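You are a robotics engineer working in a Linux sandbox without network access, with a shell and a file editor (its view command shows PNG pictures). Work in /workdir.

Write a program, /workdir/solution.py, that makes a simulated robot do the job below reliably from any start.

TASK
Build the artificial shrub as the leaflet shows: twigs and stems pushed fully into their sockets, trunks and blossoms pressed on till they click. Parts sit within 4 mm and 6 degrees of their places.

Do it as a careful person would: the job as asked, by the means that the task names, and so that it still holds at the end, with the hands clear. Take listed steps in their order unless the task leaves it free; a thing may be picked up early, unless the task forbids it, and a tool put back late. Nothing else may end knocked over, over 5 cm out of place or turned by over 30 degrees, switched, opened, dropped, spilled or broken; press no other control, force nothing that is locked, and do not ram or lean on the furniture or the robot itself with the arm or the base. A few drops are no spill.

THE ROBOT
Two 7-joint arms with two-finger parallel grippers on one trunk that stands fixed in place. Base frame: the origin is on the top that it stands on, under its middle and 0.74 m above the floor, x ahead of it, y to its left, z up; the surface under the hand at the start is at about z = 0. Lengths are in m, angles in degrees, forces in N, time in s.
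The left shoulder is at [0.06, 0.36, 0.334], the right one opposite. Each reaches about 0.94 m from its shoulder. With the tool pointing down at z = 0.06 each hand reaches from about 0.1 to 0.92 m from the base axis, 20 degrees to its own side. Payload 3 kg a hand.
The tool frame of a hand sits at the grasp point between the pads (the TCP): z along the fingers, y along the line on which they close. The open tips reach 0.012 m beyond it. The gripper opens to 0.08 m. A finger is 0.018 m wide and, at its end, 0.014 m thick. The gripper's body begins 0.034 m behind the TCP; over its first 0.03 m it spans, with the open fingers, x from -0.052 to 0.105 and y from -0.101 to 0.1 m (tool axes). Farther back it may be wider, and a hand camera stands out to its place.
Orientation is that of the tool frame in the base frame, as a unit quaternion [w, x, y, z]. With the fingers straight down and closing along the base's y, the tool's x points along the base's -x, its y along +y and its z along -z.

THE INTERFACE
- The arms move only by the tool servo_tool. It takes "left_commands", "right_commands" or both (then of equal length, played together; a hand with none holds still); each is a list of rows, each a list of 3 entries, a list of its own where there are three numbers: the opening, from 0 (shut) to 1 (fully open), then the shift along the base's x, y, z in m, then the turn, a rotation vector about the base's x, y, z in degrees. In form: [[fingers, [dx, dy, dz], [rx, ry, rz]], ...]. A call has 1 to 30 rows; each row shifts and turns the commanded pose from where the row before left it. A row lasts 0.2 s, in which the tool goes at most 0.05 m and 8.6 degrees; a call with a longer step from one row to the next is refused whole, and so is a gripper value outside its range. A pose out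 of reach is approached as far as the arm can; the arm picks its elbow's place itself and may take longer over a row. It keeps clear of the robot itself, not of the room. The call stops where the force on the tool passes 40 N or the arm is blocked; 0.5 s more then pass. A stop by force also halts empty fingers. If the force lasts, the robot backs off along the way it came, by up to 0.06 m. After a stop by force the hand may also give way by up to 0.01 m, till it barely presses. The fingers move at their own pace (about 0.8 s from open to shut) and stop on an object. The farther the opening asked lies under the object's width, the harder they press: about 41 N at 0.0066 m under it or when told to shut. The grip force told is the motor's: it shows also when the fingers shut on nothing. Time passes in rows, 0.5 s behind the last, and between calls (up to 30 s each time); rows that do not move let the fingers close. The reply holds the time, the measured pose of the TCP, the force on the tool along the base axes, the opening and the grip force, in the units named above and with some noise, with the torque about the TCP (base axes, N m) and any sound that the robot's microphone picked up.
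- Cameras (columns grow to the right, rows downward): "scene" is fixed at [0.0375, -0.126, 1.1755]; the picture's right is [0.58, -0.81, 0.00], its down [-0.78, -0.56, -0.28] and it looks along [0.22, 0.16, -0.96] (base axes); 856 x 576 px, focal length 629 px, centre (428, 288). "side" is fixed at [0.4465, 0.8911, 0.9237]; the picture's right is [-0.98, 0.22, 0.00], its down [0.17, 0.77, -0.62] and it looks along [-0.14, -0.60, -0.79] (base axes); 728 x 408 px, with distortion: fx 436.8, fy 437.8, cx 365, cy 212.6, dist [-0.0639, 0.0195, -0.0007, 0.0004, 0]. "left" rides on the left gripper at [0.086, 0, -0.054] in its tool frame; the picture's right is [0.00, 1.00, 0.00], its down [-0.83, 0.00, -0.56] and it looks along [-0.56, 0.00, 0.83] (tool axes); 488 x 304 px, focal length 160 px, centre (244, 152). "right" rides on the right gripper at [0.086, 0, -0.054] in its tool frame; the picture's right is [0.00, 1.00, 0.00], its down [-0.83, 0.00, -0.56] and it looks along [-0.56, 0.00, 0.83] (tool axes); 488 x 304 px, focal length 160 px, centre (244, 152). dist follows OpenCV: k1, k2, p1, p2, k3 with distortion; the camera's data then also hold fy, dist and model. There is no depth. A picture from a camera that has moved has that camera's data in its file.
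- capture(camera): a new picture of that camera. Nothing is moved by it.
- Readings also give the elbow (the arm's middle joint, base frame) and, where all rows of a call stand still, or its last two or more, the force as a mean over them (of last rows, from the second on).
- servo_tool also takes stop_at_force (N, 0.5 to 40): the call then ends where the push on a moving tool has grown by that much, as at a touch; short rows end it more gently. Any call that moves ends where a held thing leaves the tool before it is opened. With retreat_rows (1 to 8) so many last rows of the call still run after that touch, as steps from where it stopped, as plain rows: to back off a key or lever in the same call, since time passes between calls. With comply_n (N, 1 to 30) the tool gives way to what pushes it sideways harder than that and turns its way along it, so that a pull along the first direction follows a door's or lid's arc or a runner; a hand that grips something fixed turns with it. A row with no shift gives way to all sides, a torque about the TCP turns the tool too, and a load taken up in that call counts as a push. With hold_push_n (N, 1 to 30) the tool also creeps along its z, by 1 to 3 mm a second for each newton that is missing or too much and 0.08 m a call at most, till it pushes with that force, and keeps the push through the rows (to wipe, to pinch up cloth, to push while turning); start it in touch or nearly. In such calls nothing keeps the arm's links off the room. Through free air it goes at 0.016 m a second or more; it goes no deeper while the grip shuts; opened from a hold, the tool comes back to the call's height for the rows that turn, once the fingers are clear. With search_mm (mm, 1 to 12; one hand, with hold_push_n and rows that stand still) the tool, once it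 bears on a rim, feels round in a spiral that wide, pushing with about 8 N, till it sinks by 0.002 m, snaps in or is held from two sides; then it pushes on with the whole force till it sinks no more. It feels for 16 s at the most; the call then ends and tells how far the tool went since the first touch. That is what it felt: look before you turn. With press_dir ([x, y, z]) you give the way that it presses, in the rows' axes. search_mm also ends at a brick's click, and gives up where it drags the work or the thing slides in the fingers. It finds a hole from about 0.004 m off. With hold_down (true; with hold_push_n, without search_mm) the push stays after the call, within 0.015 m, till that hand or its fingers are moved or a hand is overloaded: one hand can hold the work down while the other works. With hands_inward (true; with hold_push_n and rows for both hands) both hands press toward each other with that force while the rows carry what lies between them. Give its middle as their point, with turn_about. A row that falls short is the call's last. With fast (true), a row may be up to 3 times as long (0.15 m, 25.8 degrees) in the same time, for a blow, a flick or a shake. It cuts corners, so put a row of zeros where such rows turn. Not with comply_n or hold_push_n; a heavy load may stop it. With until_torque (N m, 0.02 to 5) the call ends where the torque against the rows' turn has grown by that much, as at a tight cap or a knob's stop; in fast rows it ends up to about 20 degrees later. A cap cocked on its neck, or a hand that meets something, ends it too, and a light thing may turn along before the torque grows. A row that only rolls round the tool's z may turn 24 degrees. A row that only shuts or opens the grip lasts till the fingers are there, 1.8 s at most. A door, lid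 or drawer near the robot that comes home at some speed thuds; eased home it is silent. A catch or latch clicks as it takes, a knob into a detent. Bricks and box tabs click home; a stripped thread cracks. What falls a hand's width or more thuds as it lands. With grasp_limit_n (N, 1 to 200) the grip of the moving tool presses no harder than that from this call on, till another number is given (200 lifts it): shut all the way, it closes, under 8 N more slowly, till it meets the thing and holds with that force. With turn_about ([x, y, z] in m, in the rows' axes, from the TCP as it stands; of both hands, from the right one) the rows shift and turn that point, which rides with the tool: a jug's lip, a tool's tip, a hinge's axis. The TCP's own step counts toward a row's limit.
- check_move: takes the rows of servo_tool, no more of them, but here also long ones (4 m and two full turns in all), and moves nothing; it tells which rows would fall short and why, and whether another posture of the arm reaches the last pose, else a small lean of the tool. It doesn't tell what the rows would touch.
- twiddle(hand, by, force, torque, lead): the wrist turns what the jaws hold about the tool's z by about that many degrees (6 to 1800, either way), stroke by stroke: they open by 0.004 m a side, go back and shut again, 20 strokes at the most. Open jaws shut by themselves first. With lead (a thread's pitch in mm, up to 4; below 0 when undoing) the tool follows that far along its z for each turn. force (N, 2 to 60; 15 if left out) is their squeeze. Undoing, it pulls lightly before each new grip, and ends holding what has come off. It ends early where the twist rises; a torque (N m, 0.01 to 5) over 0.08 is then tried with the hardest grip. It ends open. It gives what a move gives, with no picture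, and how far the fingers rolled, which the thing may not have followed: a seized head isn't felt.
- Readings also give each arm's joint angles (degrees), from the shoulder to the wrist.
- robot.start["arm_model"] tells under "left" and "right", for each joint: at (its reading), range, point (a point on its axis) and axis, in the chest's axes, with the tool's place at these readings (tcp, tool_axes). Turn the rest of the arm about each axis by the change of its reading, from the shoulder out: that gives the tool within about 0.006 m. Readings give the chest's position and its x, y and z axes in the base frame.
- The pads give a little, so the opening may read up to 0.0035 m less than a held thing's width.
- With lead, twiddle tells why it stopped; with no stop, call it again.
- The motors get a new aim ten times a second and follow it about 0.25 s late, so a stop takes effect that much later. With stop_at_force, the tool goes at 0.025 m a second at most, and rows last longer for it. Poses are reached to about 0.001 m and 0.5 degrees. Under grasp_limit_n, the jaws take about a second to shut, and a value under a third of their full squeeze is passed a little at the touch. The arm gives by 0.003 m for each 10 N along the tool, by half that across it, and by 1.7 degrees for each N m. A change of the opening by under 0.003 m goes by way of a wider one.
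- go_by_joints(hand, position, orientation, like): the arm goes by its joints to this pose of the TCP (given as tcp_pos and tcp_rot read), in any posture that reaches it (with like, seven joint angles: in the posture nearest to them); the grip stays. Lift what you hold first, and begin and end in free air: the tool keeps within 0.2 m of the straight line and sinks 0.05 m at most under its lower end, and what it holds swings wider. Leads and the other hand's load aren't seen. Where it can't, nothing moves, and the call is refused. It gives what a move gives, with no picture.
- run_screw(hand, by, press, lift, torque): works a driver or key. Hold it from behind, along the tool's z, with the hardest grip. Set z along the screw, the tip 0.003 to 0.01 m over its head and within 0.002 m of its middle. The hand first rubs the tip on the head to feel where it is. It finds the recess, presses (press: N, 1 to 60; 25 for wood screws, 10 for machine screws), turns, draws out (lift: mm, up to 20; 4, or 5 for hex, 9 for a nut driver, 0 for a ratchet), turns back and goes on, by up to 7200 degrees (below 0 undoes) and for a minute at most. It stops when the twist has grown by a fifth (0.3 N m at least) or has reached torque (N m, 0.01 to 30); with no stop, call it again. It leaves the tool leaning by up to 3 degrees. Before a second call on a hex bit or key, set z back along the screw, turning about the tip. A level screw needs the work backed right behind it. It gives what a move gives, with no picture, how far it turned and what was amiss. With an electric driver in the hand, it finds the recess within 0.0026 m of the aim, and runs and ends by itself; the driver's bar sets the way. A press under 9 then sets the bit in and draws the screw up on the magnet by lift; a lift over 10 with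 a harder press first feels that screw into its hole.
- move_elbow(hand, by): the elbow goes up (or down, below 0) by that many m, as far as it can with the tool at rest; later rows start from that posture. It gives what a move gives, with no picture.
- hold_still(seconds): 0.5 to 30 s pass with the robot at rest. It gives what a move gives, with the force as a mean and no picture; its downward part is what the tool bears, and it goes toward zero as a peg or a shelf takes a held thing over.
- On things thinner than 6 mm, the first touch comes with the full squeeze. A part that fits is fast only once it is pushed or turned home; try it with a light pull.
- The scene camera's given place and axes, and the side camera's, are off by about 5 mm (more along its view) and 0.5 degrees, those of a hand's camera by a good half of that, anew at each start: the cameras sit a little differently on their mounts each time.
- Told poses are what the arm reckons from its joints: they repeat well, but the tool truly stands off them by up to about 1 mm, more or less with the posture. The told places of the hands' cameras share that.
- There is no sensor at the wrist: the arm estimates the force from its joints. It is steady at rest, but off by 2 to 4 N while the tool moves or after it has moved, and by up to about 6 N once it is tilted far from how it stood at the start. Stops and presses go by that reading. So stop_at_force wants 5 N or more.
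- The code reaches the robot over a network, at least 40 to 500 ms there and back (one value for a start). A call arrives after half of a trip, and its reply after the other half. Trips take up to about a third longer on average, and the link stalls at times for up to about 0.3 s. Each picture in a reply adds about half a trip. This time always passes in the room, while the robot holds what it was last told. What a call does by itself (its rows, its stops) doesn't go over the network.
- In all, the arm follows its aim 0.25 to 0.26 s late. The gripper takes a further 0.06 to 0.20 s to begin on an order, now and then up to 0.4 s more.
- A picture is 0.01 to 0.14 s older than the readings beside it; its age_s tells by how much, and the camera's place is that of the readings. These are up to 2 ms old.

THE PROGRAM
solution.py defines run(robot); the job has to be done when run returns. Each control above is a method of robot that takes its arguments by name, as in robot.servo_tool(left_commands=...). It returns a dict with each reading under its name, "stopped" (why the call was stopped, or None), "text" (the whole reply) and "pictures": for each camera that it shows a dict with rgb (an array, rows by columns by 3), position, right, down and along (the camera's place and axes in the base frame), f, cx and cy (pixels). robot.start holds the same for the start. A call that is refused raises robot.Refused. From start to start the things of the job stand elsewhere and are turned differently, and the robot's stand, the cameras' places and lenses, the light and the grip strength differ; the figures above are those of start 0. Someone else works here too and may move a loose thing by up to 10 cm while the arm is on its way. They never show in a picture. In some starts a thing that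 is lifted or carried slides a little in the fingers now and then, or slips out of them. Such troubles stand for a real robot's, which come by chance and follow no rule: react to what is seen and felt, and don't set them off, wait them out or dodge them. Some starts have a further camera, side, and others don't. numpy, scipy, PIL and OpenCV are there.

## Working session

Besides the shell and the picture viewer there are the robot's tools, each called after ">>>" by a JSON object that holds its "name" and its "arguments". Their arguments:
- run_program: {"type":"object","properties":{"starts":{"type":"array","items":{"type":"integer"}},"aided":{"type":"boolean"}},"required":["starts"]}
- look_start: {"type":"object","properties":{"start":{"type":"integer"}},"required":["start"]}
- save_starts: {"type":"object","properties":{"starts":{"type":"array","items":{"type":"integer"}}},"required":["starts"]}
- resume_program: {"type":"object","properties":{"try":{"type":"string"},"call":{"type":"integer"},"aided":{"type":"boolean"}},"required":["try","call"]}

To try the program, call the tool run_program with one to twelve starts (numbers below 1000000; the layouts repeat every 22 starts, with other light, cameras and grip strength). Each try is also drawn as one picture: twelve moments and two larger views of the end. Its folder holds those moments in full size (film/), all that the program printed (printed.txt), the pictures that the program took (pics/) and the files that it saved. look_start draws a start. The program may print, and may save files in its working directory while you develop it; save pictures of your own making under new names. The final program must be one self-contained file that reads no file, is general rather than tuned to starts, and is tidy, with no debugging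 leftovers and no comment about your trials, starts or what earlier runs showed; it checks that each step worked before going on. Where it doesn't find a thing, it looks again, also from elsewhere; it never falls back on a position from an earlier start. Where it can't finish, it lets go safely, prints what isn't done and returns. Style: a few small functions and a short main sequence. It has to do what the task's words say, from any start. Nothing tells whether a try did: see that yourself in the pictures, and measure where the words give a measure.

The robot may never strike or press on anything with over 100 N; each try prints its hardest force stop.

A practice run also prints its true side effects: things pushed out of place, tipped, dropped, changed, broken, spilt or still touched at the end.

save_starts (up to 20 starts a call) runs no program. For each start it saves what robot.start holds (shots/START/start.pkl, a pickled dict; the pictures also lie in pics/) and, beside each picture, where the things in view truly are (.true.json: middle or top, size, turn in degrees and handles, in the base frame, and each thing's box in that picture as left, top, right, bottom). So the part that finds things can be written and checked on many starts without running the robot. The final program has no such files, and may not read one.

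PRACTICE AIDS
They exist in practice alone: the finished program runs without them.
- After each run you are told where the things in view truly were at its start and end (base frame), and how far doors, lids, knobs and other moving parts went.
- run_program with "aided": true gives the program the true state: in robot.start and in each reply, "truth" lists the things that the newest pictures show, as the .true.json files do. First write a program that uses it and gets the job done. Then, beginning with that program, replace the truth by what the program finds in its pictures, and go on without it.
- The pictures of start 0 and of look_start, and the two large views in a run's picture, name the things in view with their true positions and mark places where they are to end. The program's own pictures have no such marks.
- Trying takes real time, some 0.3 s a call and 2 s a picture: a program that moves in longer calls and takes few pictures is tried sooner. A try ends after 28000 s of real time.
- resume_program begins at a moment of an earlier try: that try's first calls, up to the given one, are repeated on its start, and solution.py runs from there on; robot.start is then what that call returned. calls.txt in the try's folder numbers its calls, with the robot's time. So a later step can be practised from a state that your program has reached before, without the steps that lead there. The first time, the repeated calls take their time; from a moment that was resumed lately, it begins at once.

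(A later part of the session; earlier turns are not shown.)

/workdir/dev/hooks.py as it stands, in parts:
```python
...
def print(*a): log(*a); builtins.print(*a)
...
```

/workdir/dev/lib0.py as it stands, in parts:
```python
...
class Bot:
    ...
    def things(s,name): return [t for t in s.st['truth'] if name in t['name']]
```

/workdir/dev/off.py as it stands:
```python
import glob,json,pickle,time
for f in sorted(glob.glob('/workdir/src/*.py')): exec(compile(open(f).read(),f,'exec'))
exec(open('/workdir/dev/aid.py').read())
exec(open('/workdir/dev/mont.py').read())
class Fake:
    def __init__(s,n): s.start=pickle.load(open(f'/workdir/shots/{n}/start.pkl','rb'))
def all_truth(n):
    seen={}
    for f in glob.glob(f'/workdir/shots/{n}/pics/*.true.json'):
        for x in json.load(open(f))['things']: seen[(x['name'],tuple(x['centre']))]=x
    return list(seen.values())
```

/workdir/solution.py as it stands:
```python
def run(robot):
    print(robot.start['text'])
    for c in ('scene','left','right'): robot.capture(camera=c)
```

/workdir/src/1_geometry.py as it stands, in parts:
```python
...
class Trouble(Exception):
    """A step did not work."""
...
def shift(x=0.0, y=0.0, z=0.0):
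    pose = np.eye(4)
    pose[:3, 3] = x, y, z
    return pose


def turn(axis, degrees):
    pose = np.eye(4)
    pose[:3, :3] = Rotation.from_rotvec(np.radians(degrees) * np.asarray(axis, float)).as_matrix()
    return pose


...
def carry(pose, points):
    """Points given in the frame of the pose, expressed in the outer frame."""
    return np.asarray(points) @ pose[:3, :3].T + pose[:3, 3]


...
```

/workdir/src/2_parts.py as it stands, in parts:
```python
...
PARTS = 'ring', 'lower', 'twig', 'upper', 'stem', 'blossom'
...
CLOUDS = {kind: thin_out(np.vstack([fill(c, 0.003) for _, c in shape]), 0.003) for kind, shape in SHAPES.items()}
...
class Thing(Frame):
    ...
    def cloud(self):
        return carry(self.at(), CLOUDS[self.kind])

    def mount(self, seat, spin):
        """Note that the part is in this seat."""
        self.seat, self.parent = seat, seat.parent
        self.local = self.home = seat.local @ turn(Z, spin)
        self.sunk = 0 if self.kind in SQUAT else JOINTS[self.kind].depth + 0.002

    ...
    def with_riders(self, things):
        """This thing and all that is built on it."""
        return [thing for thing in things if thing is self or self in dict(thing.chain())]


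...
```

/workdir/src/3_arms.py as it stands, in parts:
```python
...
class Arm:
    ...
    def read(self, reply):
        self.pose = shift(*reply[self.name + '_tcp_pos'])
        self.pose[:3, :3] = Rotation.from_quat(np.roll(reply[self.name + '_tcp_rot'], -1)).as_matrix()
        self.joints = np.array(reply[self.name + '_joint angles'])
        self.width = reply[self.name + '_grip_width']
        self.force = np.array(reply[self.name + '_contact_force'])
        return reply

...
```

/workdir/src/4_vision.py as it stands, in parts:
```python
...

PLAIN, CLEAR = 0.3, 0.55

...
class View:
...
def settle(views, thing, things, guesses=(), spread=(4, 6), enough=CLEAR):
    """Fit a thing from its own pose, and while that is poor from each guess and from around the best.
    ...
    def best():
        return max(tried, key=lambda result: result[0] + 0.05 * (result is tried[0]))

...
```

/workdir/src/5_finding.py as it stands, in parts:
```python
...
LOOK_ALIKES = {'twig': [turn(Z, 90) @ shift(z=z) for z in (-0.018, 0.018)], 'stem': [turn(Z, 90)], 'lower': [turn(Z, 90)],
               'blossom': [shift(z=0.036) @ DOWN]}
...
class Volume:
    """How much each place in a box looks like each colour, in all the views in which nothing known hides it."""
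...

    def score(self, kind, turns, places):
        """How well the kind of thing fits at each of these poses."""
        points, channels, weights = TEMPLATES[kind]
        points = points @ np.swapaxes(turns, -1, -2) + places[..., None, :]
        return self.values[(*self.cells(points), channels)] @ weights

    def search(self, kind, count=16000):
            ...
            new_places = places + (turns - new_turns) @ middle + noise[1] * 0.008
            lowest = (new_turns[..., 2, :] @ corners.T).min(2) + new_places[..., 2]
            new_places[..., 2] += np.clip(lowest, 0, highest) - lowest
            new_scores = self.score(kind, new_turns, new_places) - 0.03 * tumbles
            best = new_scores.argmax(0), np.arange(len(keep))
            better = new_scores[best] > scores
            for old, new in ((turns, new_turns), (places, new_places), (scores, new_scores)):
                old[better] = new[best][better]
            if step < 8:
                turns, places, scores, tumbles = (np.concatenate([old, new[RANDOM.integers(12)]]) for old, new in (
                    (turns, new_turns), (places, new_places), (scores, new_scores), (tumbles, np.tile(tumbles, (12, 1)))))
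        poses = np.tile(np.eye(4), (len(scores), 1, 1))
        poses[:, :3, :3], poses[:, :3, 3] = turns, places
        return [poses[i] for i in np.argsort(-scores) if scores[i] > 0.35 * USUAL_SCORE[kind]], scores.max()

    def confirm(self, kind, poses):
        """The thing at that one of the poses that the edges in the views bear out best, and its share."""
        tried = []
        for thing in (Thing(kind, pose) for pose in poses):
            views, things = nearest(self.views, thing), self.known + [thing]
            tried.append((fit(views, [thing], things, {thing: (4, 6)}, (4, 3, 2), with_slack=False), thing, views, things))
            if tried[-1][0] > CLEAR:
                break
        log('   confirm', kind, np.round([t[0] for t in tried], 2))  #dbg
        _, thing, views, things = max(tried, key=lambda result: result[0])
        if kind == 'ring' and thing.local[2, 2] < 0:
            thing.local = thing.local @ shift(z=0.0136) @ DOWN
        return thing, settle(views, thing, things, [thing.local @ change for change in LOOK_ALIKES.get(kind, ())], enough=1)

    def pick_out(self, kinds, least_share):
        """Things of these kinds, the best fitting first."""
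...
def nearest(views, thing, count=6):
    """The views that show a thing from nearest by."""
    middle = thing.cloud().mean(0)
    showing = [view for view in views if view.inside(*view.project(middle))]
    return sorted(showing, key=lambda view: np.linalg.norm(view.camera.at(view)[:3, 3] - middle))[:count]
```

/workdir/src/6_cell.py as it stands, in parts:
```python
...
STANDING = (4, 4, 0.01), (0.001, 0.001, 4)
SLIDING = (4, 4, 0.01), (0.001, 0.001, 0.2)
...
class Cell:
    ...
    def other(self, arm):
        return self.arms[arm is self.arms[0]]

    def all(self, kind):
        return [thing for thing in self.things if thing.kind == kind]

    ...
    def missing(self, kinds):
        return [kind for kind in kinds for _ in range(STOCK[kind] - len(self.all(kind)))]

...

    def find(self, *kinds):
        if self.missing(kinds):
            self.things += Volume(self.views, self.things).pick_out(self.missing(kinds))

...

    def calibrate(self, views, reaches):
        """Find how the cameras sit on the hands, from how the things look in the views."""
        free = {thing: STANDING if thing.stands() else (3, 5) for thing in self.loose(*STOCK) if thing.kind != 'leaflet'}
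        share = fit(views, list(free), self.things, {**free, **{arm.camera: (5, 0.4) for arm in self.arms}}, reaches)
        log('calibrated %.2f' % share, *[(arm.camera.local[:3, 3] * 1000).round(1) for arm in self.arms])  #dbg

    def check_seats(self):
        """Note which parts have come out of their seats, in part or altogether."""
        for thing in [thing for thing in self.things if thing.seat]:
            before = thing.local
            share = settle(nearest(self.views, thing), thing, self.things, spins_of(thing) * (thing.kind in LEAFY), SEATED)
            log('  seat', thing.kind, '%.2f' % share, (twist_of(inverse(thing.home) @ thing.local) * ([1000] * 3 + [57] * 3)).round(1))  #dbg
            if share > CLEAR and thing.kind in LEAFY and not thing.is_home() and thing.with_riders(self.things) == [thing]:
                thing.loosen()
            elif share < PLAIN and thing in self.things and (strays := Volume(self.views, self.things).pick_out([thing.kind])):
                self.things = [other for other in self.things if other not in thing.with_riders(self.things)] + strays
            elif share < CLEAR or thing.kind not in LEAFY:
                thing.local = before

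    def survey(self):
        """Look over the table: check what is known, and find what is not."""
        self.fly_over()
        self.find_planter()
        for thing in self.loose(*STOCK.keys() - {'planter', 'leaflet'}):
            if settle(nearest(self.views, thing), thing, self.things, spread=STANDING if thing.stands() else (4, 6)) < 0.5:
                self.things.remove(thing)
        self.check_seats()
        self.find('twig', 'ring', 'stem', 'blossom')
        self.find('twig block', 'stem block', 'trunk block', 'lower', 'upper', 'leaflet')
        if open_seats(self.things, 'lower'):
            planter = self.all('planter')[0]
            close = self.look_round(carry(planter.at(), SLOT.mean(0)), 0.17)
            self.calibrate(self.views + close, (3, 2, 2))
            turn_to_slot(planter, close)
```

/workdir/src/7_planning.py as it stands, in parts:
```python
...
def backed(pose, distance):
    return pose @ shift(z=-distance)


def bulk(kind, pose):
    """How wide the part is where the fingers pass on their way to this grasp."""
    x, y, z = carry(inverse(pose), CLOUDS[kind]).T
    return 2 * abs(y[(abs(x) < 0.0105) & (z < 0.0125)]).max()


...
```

```bash
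cd /workdir && export OMP_NUM_THREADS=1 OPENBLAS_NUM_THREADS=1; python3 - <<'E'
p='src/5_finding.py'; s=open(p).read()
a=s.index("            if step < 8:"); b=s.index("        poses = np.tile(np.eye(4), (len(scores)")
s=s[:a]+s[b:]
s=s.replace('''    def score(self, kind, turns, places):''','''    def best_shift(self, things):
        """The shift over the table after which these things together fit best."""
        ways = np.mgrid[-0.12:0.12:self.STEP, -0.12:0.12:self.STEP, 0:1].reshape(3, -1).T
        return shift(*ways[sum(self.score(t.kind, t.at()[:3, :3], t.at()[:3, 3] + ways) for t in things).argmax()])

    def score(self, kind, turns, places):''')
open(p,'w').write(s)
p='src/6_cell.py'; s=open(p).read()
a=s.index("    def find(self, *kinds):"); b=s.index("    def calibrate(self")
s=s[:a]+'''    def find(self, *kinds, least_share=CLEAR):
        if self.missing(kinds):
            self.things += Volume(self.views, self.things).pick_out(self.missing(kinds), least_share)

    def find_planter(self):
        """Find the planter. If it was moved, what is built on it has moved along."""
        if not self.all('planter'):
            self.find('planter')
            if not self.all('planter'):
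                raise Trouble('the planter is not to be seen')
            return self.calibrate(self.views, (7, 5, 4, 3, 2))
        planter = self.all('planter')[0]
        if settle(nearest(self.views, planter), planter, self.things, spread=SLIDING) < FAIR:
            moved = Volume(self.views, []).best_shift(planter.with_riders(self.things)) @ planter.local
            settle(nearest(self.views, planter), planter, self.things, [moved @ turn(Z, spin) for spin in (0, 15, -15, 30, -30)], STANDING)

'''+s[b:]
s=s.replace("Volume(self.views, self.things).pick_out([thing.kind])","Volume(self.views, self.things).pick_out([thing.kind], FAIR)")
s=s.replace("""(4, 6)) < 0.5:
                self.things.remove(thing)
        self.check_seats()
        self.find('twig', 'ring', 'stem', 'blossom')
        self.find('twig block', 'stem block', 'trunk block', 'lower', 'upper', 'leaflet')
""","""(4, 6)) < CLEAR:
                self.things.remove(thing)
        self.check_seats()
        for least_share in (CLEAR, FAIR, FAIR):
            self.find('twig', 'ring', 'stem', 'blossom', least_share=least_share)
            self.find('twig block', 'stem block', 'trunk block', 'lower', 'upper', 'leaflet', least_share=least_share)
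""")
open(p,'w').write(s)
p='src/4_vision.py'; s=open(p).read()
s=s.replace("PLAIN, CLEAR = 0.3, 0.55","# Shares of a thing's outline that have to lie on edges in the pictures.\nPLAIN, FAIR, CLEAR = 0.3, 0.4, 0.55")
open(p,'w').write(s)
E
(python3 dev/f2.py 033_start{42,26}/sv0{1,2,3} > tmp/fa.txt 2>&1 &  python3 dev/f2.py 033_start{38,34}/sv0{1,2,3} > tmp/fb.txt 2>&1; wait); cat tmp/fa.txt tmp/fb.txt | cut -c1-500
```

```text
033_start42/sv01 46s 13 true, 2 lying; missing [];
033_start42/sv02 62s 13 true, 7 lying; missing [];
033_start42/sv03 77s 13 true, 7 lying; missing ['upper'];MISS upper [0.437, 0.036, 0.009] tilt 93
033_start26/sv01 35s 13 true, 0 lying; missing [];
033_start26/sv02 46s 12 true, 8 lying; missing [];FALSE blossom [ 0.454 -0.38   0.   ]
033_start26/sv03 67s 12 true, 8 lying; missing ['blossom'];
033_start38/sv01 35s 13 true, 0 lying; missing [];
033_start38/sv02 65s 13 true, 4 lying; missing [];
033_start38/sv03 50s 13 true, 4 lying; missing [];
033_start34/sv01 51s 13 true, 0 lying; missing [];
033_start34/sv02 50s 0 true, 0 lying; missing [];FALSE twig [0.436 0.281 0.   ] | FALSE twig [0.221 0.409 0.   ] | FALSE blossom [ 0.166 -0.181  0.   ] | FALSE blossom [ 0.068 -0.175  0.   ] | FALSE twig [0.437 0.128 0.003] | FALSE ring [0.344 0.153 0.027] | FALSE blossom [ 0.41  -0.258  0.028] | FALSE lower [0.421 0.133 0.013] | FALSE upper [ 0.178 -0.39   0.011] | FALSE twig [ 0.333 -0.35   0.036] | FALSE stem [0.388 0.039 0.003] | FALSE stem [ 0.42  -0.284  0.003] | FALSE stem [ 0.217 -0.389 
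033_start34/sv03 53s 0 true, 0 lying; missing [];FALSE twig [0.436 0.281 0.   ] | FALSE twig [0.222 0.409 0.   ] | FALSE blossom [ 0.166 -0.18   0.   ] | FALSE blossom [ 0.068 -0.174  0.   ] | FALSE ring [0.344 0.152 0.027] | FALSE twig [0.437 0.127 0.003] | FALSE blossom [ 0.41  -0.258  0.028] | FALSE lower [0.421 0.133 0.013] | FALSE upper [ 0.178 -0.39   0.011] | FALSE stem [ 0.216 -0.389  0.003] | FALSE twig [ 0.333 -0.349  0.036] | FALSE stem [ 0.42  -0.284  0.002] | FALSE stem [0.388 0.039
```

```bash
cd /workdir && export OMP_NUM_THREADS=1 OPENBLAS_NUM_THREADS=1; python3 - <<'E'
p='src/5_finding.py'; s=open(p).read()
s=s.replace("""            tried.append((fit(views, [thing], things, {thing: (4, 6)}, (4, 3, 2), with_slack=False), thing, views, things))
""","""            share = fit(views, [thing], things, {thing: (4, 6)}, (4, 3, 2), with_slack=False)
            tried.append((share * self.is_new(thing), thing, views, things))
""")
s=s.replace("""        return thing, settle(views, thing, things, [thing.local @ change for change in LOOK_ALIKES.get(kind, ())], enough=1)
""","""        share = settle(views, thing, things, [thing.local @ change for change in LOOK_ALIKES.get(kind, ())], enough=1)
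        return thing, share * self.is_new(thing)

    def is_new(self, thing):
        return all(np.linalg.norm(thing.middle() - other.middle()) > 0.014 for other in self.known)
""")
s=s.replace("    middle = thing.cloud().mean(0)\n","    middle = thing.middle()\n")
open(p,'w').write(s)
p='src/2_parts.py'; s=open(p).read()
s=s.replace("""    def mount(self, seat, spin):""","""    def middle(self):
        return carry(self.at(), CLOUDS[self.kind].mean(0))

    def mount(self, seat, spin):""")
open(p,'w').write(s)
E
cat > tmp/a.py <<'E'
exec(open('/workdir/dev/off.py').read())
for kind in PARTS:
  for height,short,headings,width in HANDLES['top'][kind]+([(.097,0,(60,75),.0206)] if kind=='lower' else []):
    for heading in sorted({h%180 for h in headings}&{0,45,60,75,90}):
        print(kind,height,short,width,heading,[round(1000*bulk(kind,backed(shift(z=height)@turn(Z,heading)@DOWN@turn(Y,t),short)),1) for t in (0,15,30,45,60,75,90)])
E
python3 tmp/a.py | sed 's/np.float64//g; s/[()]//g'
```

```text
ring 0.018 0 0.055 0 [58.0, 58.0, 58.0, 58.0, 58.0, 58.0, 58.0]
ring 0.018 0 0.055 45 [58.0, 58.0, 58.0, 58.0, 58.0, 58.0, 58.0]
ring 0.018 0 0.055 60 [57.5, 57.5, 57.5, 57.5, 57.5, 57.5, 57.5]
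ring 0.018 0 0.055 75 [57.5, 57.5, 57.5, 57.5, 57.5, 57.5, 57.5]
ring 0.018 0 0.055 90 [58.0, 58.0, 58.0, 58.0, 58.0, 58.0, 58.0]
lower 0.095 0 0.0206 90 [22.8, 22.8, 22.8, 22.8, 22.8, 22.8, 22.8]
lower 0.103 0.003 0.0176 0 [52.9, 55.0, 57.6, 57.5, 57.2, 56.5, 52.9]
lower 0.097 0 0.0206 60 [22.6, 22.6, 22.6, 22.6, 22.6, 37.1, 44.8]
lower 0.097 0 0.0206 75 [22.6, 22.6, 22.6, 22.6, 22.6, 22.6, 31.2]
twig 0.133 0 0.0235 90 [35.0, 35.0, 75.2, 75.2, 28.5, 28.5, 26.8]
twig 0.137 0 0.027 90 [35.0, 35.0, 35.0, 33.4, 31.7, 30.1, 28.5]
upper 0.07 0 0.015 0 [15.4, 15.4, 15.4, 15.4, 15.4, 15.4, 15.4]
upper 0.07 0 0.015 45 [15.2, 15.2, 15.2, 15.2, 15.2, 15.2, 15.2]
upper 0.07 0 0.015 60 [15.1, 15.3, 15.5, 15.5, 15.1, 15.1, 15.1]
upper 0.07 0 0.015 75 [15.3, 46.6, 49.0, 52.5, 46.6, 15.3, 15.1]
upper 0.07 0 0.015 90 [15.5, 15.5, 51.3, 49.1, 15.5, 15.5, 15.5]
upper 0.074 0.005 0.015 0 [15.4, 15.4, 15.4, 15.4, 15.4, 15.4, 15.4]
upper 0.074 0.005 0.015 45 [15.2, 15.2, 15.2, 15.2, 15.2, 15.2, 15.2]
upper 0.074 0.005 0.015 60 [15.1, 15.1, 15.1, 15.1, 15.1, 15.1, 15.1]
upper 0.074 0.005 0.015 75 [15.1, 15.1, 15.1, 15.1, 15.1, 15.1, 15.1]
upper 0.074 0.005 0.015 90 [15.4, 15.4, 15.4, 15.4, 15.5, 15.5, 15.4]
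stem 0.081 0 0.01 0 [11.0, 52.0, 63.9, 63.9, 52.0, 11.0, 11.0]
stem 0.081 0 0.01 45 [11.0, 11.0, 11.0, 11.0, 11.0, 11.0, 11.0]
stem 0.081 0 0.01 60 [10.9, 10.9, 10.9, 10.9, 10.9, 10.9, 10.9]
stem 0.081 0 0.01 75 [10.9, 10.9, 10.9, 10.9, 10.9, 10.9, 10.9]
stem 0.081 0 0.01 90 [11.0, 11.0, 11.0, 11.0, 11.0, 11.0, 11.0]
stem 0.081 0.005 0.01 0 [11.0, 11.0, 11.0, 11.0, 11.0, 11.0, 11.0]
stem 0.081 0.005 0.01 45 [11.0, 11.0, 11.0, 11.0, 11.0, 11.0, 11.0]
stem 0.081 0.005 0.01 60 [10.9, 10.9, 10.9, 10.9, 10.9, 10.9, 10.9]
stem 0.081 0.005 0.01 75 [10.9, 10.9, 10.9, 10.9, 10.9, 10.9, 10.9]
stem 0.081 0.005 0.01 90 [11.0, 11.0, 11.0, 11.0, 11.0, 11.0, 11.0]
blossom 0.019 0 0.044 0 [45.4, 45.4, 45.4, 45.4, 45.4, 45.4, 45.4]
blossom 0.019 0 0.044 45 [45.4, 45.4, 45.4, 45.4, 45.4, 45.4, 45.4]
blossom 0.019 0 0.044 60 [45.0, 45.0, 45.0, 45.0, 45.0, 45.0, 45.0]
blossom 0.019 0 0.044 75 [45.0, 45.0, 45.0, 45.0, 45.0, 45.0, 45.0]
blossom 0.019 0 0.044 90 [45.4, 45.4, 45.4, 45.4, 45.4, 45.4, 45.4]
```

```bash
cd /workdir; ls; wc -l src/*.py dev/*.py; cat dev/b.sh
```

```text
dev
old
pics
runs
shots
solution.py
src
start0
tmp
   131 src/1_geometry.py
   112 src/2_parts.py
   357 src/3_arms.py
   214 src/4_vision.py
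   173 src/5_finding.py
   173 src/6_cell.py
   154 src/7_planning.py
   277 src/8_job.py
    27 dev/aid.py
    51 dev/cell.py
    39 dev/cell2.py
    27 dev/col.py
    58 dev/data1.py
    39 dev/data2.py
    17 dev/drop0.py
    14 dev/e1.py
    20 dev/e10.py
     6 dev/e11.py
    20 dev/e12.py
    50 dev/e2.py
    22 dev/e20.py
    18 dev/e21.py
    20 dev/e22.py
    20 dev/e23.py
    21 dev/e3.py
    22 dev/e30.py
    19 dev/e4.py
    15 dev/e5.py
    13 dev/e6.py
    61 dev/e7.py
    11 dev/e8.py
    11 dev/e9.py
    30 dev/f1.py
    22 dev/f2.py
    19 dev/f3.py
   114 dev/geo.py
    22 dev/gt.py
    66 dev/hooks.py
    47 dev/kin0.py
    46 dev/lib0.py
    13 dev/mklay.py
    28 dev/mont.py
    11 dev/off.py
    45 dev/p1.py
    19 dev/p2.py
    15 dev/p3.py
    22 dev/p4.py
    25 dev/p5.py
    10 dev/show.py
    78 dev/sim.py
    17 dev/slot.py
    19 dev/sv.py
    31 dev/util.py
     9 dev/v1.py
    22 dev/vis.py
  2942 total
#!/bin/bash
# dev build; optional: run folder and checkpoint number to resume from, then extra files
cd /workdir; cat src/*.py dev/aid.py dev/hooks.py > solution.py
if [ -n "$1" ] && [ "$1" != - ]; then python3 - "$1" "$2" <<'P'
import sys,zlib,base64,pickle
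b=open('/workdir/runs/%s/ck%02d.pkl'%(sys.argv[1],int(sys.argv[2])),'rb').read()
open('/workdir/solution.py','a').write('RESUME=%r\n'%base64.b64encode(zlib.compress(b))); print('resume at call',pickle.loads(b)['calls'])
P
fi
shift; shift; [ -n "$1" ] && cat "$@" >> solution.py
python3 -c "import ast;ast.parse(open('solution.py').read())"
```

```bash
cd /workdir; cat src/1_geometry.py src/2_parts.py
```

```text
"""Builds the artificial shrub: moss ring, lower trunk, twigs, upper trunk, stems, blossoms.

Poses are 4 x 4 matrices in the base frame; lengths are in m and angles in degrees.
"""
import functools
import itertools
from collections import namedtuple

import cv2
import numpy as np
from scipy import ndimage
from scipy.spatial import cKDTree
from scipy.spatial.transform import Rotation

X, Y, Z = np.eye(3)
CIRCLE = np.array([(np.cos(a), np.sin(a)) for a in np.radians(np.arange(0, 360, 30))])
RANDOM = np.random.default_rng(0)


class Trouble(Exception):
    """A step did not work."""


class NoWay(Trouble):
    """An arm found no way to a place."""


# ---------------------------------------------------------------- geometry

def unit(v):
    return np.asarray(v, float) / np.linalg.norm(v)


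def shift(x=0.0, y=0.0, z=0.0):
    pose = np.eye(4)
    pose[:3, 3] = x, y, z
    return pose


def turn(axis, degrees):
    pose = np.eye(4)
    pose[:3, :3] = Rotation.from_rotvec(np.radians(degrees) * np.asarray(axis, float)).as_matrix()
    return pose


def inverse(pose):
    return np.linalg.inv(pose)


def carry(pose, points):
    """Points given in the frame of the pose, expressed in the outer frame."""
    return np.asarray(points) @ pose[:3, :3].T + pose[:3, 3]


def rotation_between(a, b):
    """Rotation vector, in degrees, that turns pose a into pose b."""
    return np.degrees(Rotation.from_matrix(b[:3, :3] @ a[:3, :3].T).as_rotvec())


def twist_of(pose):
    return np.r_[pose[:3, 3], Rotation.from_matrix(pose[:3, :3]).as_rotvec()]


def angle(u, v):
    return np.degrees(np.arccos(np.clip(unit(u) @ unit(v), -1, 1)))


def thin_out(points, spacing):
    return points[np.unique(np.round(points / spacing).astype(int), axis=0, return_index=True)[1]]


class Frame:
    """A pose that rides on a parent frame. If it has a home, a fit keeps it near that."""

    def __init__(self, local, parent=None, home=None):
        self.local, self.parent, self.home = local, parent, home

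    def at(self, view=None):
        """The pose in the base frame: now, or when the view was taken."""
        return self.parent.at(view) @ self.local if self.parent else self.local

    def chain(self, view=None):
        """This frame and those that it rides on, each with its pose."""
        return [(self, self.at(view))] + (self.parent.chain(view) if self.parent else [])


def play(parent=None):
    """A frame for a small unknown offset."""
    return Frame(np.eye(4), parent, np.eye(4))


def tube(z0, r0, z1, r1, pose=np.eye(4), sides=16):
    """Corners of a cone or cylinder along z, from sizes in mm."""
    a = np.linspace(0, 2 * np.pi, sides, endpoint=False)
    rims = [np.c_[r * np.cos(a), r * np.sin(a), np.full(sides, z)] for z, r in ((z0, r0), (z1, r1))]
    return carry(pose, np.vstack(rims) / 1000)


def hoop(section, count):
    """Convex pieces of a ring with this section of (radius, height) corners in mm."""
    corners = np.insert(np.array(section) / 1000, 1, 0, axis=1)
    return [np.vstack([carry(turn(Z, 360 * k / count), corners) for k in (i, i + 1)]) for i in range(count)]


def box(xs, ys, zs):
    """Corners of a box, from sizes in mm."""
    return np.array(list(itertools.product(xs, ys, zs))) / 1000


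def lathe(colour, *profile):
    """Pieces of a round body with this profile of (height, radius) corners in mm."""
    return [(colour, tube(*low, *high)) for low, high in zip(profile, profile[1:]) if high[0] > low[0]]


def leaves(heading, foot, radius, height, width, bend):
    """A pair of leaves that grow from the axis at the foot's height to a tip at the radius and height, in mm."""
    along = np.array([radius - 2, 0, height - foot])
    outline = [[2, side * w * width / 2, foot] + t * along + unit(np.cross(along, Y)) * bend * 4 * t * (1 - t)
               for t, w in ((0, 0.1), (0.2, 0.7), (0.45, 1), (0.7, 0.75), (1, 0.02)) for side in (-1, 1)]
    return [('green', carry(turn(Z, heading + half), np.array(outline) / 1000)) for half in (0, 180)]


def fill(corners, spacing):
    """Points throughout a convex piece."""
    for _ in range(2 if len(corners) <= 8 else 1):
        steps = np.linspace(0, 1, int(np.linalg.norm(np.ptp(corners, axis=0)) / spacing) + 2)[:, None, None, None]
        seeds = corners[::len(corners) // 64 + 1]
        corners = thin_out((seeds[:, None] * steps + seeds[None] * (1 - steps)).reshape(-1, 3), spacing)
    return corners


# ---------------------------------------------------------------- the parts
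# Each part's frame has its origin at the lower end and z along its axis.

def branch(heading, lean, radius, height):
    """Frame at the mouth of a socket, with z pointing out of it."""
    return turn(Z, heading) @ shift(radius, 0, height) @ turn(Y, lean)


def sockets(mouths):
    return [piece for mouth in mouths for piece in
            (('brown', tube(-35, 6.7, 0, 7.85, mouth)), ('black', tube(0, 4.3, 0.05, 4.3, mouth)))]


TWIG_MOUTHS = [branch(h, 62, 0.0349, 0.0546) for h in (0, 180)] + [branch(h, 52, 0.0309, 0.088) for h in (90, 270)]
STEM_MOUTHS = [branch(h, 48, 0.0294, 0.0504) for h in (0, 180)] + [shift(z=0.0797)]
PAGE = shift(y=-0.0965) @ turn(X, -29.5)
FIGURES = [(x, 9, (102, 152)) for x in (-152, -50, 51)] + [(-100, 12, (18, 80)), (102, 5, (20, 80)),
                                                          (102, 32, (44, 54)), (43, 38, (90, 96))]
SLOT = box((-6.7, 6.7), (-4.3, 4.3), (80,))
SHAFT = (0, 3.8), (21.6, 3.8), (21.6, 5.9), (45.4, 5.8), (52, 2.7)

PARTS = 'ring', 'lower', 'twig', 'upper', 'stem', 'blossom'
KEYED, SQUAT, LEAFY = ('lower', 'upper'), ('ring', 'blossom'), ('twig', 'stem')
SHAPES = {
    'planter': [('grey', tube(0, 55, 66, 67, sides=32)), ('brown', tube(68.5, 61, 68.6, 61, sides=32)),
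                ('yellow', tube(68.6, 11.9, 80, 11.9)), ('black', SLOT)]
    + [('grey', piece) for piece in hoop([(61, 68.6), (61, 70), (66.8, 70), (66.8, 66)], 32)],
    'ring': [('green', piece) for piece in hoop([(15.5, 0), (15.5, 13.6), (26.9, 13.6), (29, 8.5), (28, 0)], 16)],
    'lower': [('grey', box((-6.5, 6.5), (-4, 4), (0, 22))), ('black', box((-6.9, 6.9), (-4.4, 4.4), (106,)))]
    + lathe('brown', (22, 11.9), (31, 10.4), (81, 9.6), (86, 11.4), (106, 11.3)) + sockets(TWIG_MOUTHS),
    'upper': [('grey', box((-6.6, 6.6), (-4.1, 4.1), (0, 16))), ('black', tube(0, 4.3, 0.05, 4.3, STEM_MOUTHS[2]))]
    + lathe('brown', (16, 10.3), (22, 9.1), (55, 7.8), (79.7, 7.6)) + sockets(STEM_MOUTHS[:2]),
    'twig': lathe('brown', *SHAFT, (112, 2.7)) + leaves(0, 54, 38.7, 77.2, 24.3, 4.9)
    + leaves(90, 65.8, 39.5, 98, 27.6, 5.5) + leaves(0, 81.4, 37.6, 119.3, 28.7, 5.9)
    + leaves(90, 95.2, 32.2, 135.4, 27.6, 5.7) + leaves(0, 107.6, 17.5, 153.3, 25.4, 5.4),
    'stem': lathe('green', *SHAFT, (73.8, 2.7), (77.4, 5.5), (79.3, 5.5)) + lathe('grey', (79.3, 3), (88.5, 3))
    + leaves(0, 52.9, 36, 62.5, 20.1, 3.7) + leaves(90, 59.6, 34.8, 65.7, 19.1, 3.5),
    'blossom': lathe('green', (0, 11.5), (14.6, 11)) + lathe('pink', (14, 18), (17.2, 22.7), (24.1, 16.2))
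    + lathe('yellow', (26.2, 4.2), (28, 2.7)),
    'twig block': [('wood', box((x, x + 40), (-25, 25), (0, 26))) for x in range(-160, 160, 40)],
    'stem block': [('wood', box((x, x + 46), (-25, 25), (0, 26))) for x in range(-115, 115, 46)],
    'trunk block': [('wood', box((x, x + 34), (-35, 35), (0, 30))) for x in range(-85, 85, 34)],
    'leaflet': [('grey', carry(PAGE, box((x, x + 35), (0,), (z, z + 38)))) for x in range(-210, 210, 35) for z in range(0, 304, 38)]
    + [('ink', carry(PAGE, box((x - w, x + w), (0,), zs))) for x, w, zs in FIGURES],
}
CLOUDS = {kind: thin_out(np.vstack([fill(c, 0.003) for _, c in shape]), 0.003) for kind, shape in SHAPES.items()}
CORNERS = {kind: np.vstack([corners for _, corners in shape]) for kind, shape in SHAPES.items()}
ENDS = {kind: np.cumsum([len(corners) for _, corners in shape]) for kind, shape in SHAPES.items()}
Joint = namedtuple('Joint', 'host seats depth')
# For each part: what it goes into or onto, its seats there, and over how long a way it is engaged.
JOINTS = {'ring': Joint('planter', [shift(z=0.0668)], 0.0135),
          'lower': Joint('planter', [shift(z=0.0584)], 0.022),
          'twig': Joint('lower', [mouth @ shift(z=-0.0191) for mouth in TWIG_MOUTHS], 0.0202),
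          'upper': Joint('lower', [shift(z=0.09)], 0.016),
          'stem': Joint('upper', [mouth @ shift(z=-0.0191) for mouth in STEM_MOUTHS], 0.0202),
          'blossom': Joint('stem', [shift(z=0.0803)], 0.009)}


class Thing(Frame):
    def __init__(self, kind, local, parent=None):
        super().__init__(local, parent)
        self.kind, self.sunk, self.seat, self.tried, self.moves = kind, 0.0, None, [], 0

    def cloud(self):
        return carry(self.at(), CLOUDS[self.kind])

    def middle(self):
        return carry(self.at(), CLOUDS[self.kind].mean(0))

    def mount(self, seat, spin):
        """Note that the part is in this seat."""
        self.seat, self.parent = seat, seat.parent
        self.local = self.home = seat.local @ turn(Z, spin)
        self.sunk = 0 if self.kind in SQUAT else JOINTS[self.kind].depth + 0.002

    def loosen(self):
        """Note that the part is neither held nor seated."""
        self.local, self.parent, self.seat, self.home = self.at(), None, None, None

    def is_home(self):
        offset = inverse(self.home) @ self.local
        return np.linalg.norm(offset[:3, 3]) < 0.0035 and angle(offset[:3, 2], Z) < 7

    def stands(self):
        """Whether it stands upright on the table. If so, its pose is made exactly so."""
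        if self.parent or abs(self.local[2, 3]) > 0.005 or angle(self.local[:3, 2], Z) > (12 if self.kind in SQUAT else 5):
            return False
        middle = carry(self.local, CLOUDS[self.kind].mean(0)[2] * Z)
        self.local = shift(*middle[:2]) @ turn(Z, np.degrees(np.arctan2(*self.local[1::-1, 0])))
        return True

    def with_riders(self, things):
        """This thing and all that is built on it."""
        return [thing for thing in things if thing is self or self in dict(thing.chain())]


def open_seats(things, kind):
    """The empty seats for a kind of part, on the planter and on what is built already."""
    hosts = [thing for thing in things if thing.kind == JOINTS[kind].host and (thing.seat or thing.kind == 'planter')]
    return [Frame(seat, host) for host in hosts for seat in JOINTS[kind].seats
            if not any(thing.seat and thing.parent is host and thing.seat.local is seat for thing in things)]


def yet_to_come(things):
    """Stand-ins for the parts that the shrub still lacks."""
    ghosts = []
    for kind in PARTS:
        for seat in open_seats(things + ghosts, kind):
            ghosts.append(Thing(kind, None))
            ghosts[-1].mount(seat, 0)
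    return ghosts
```

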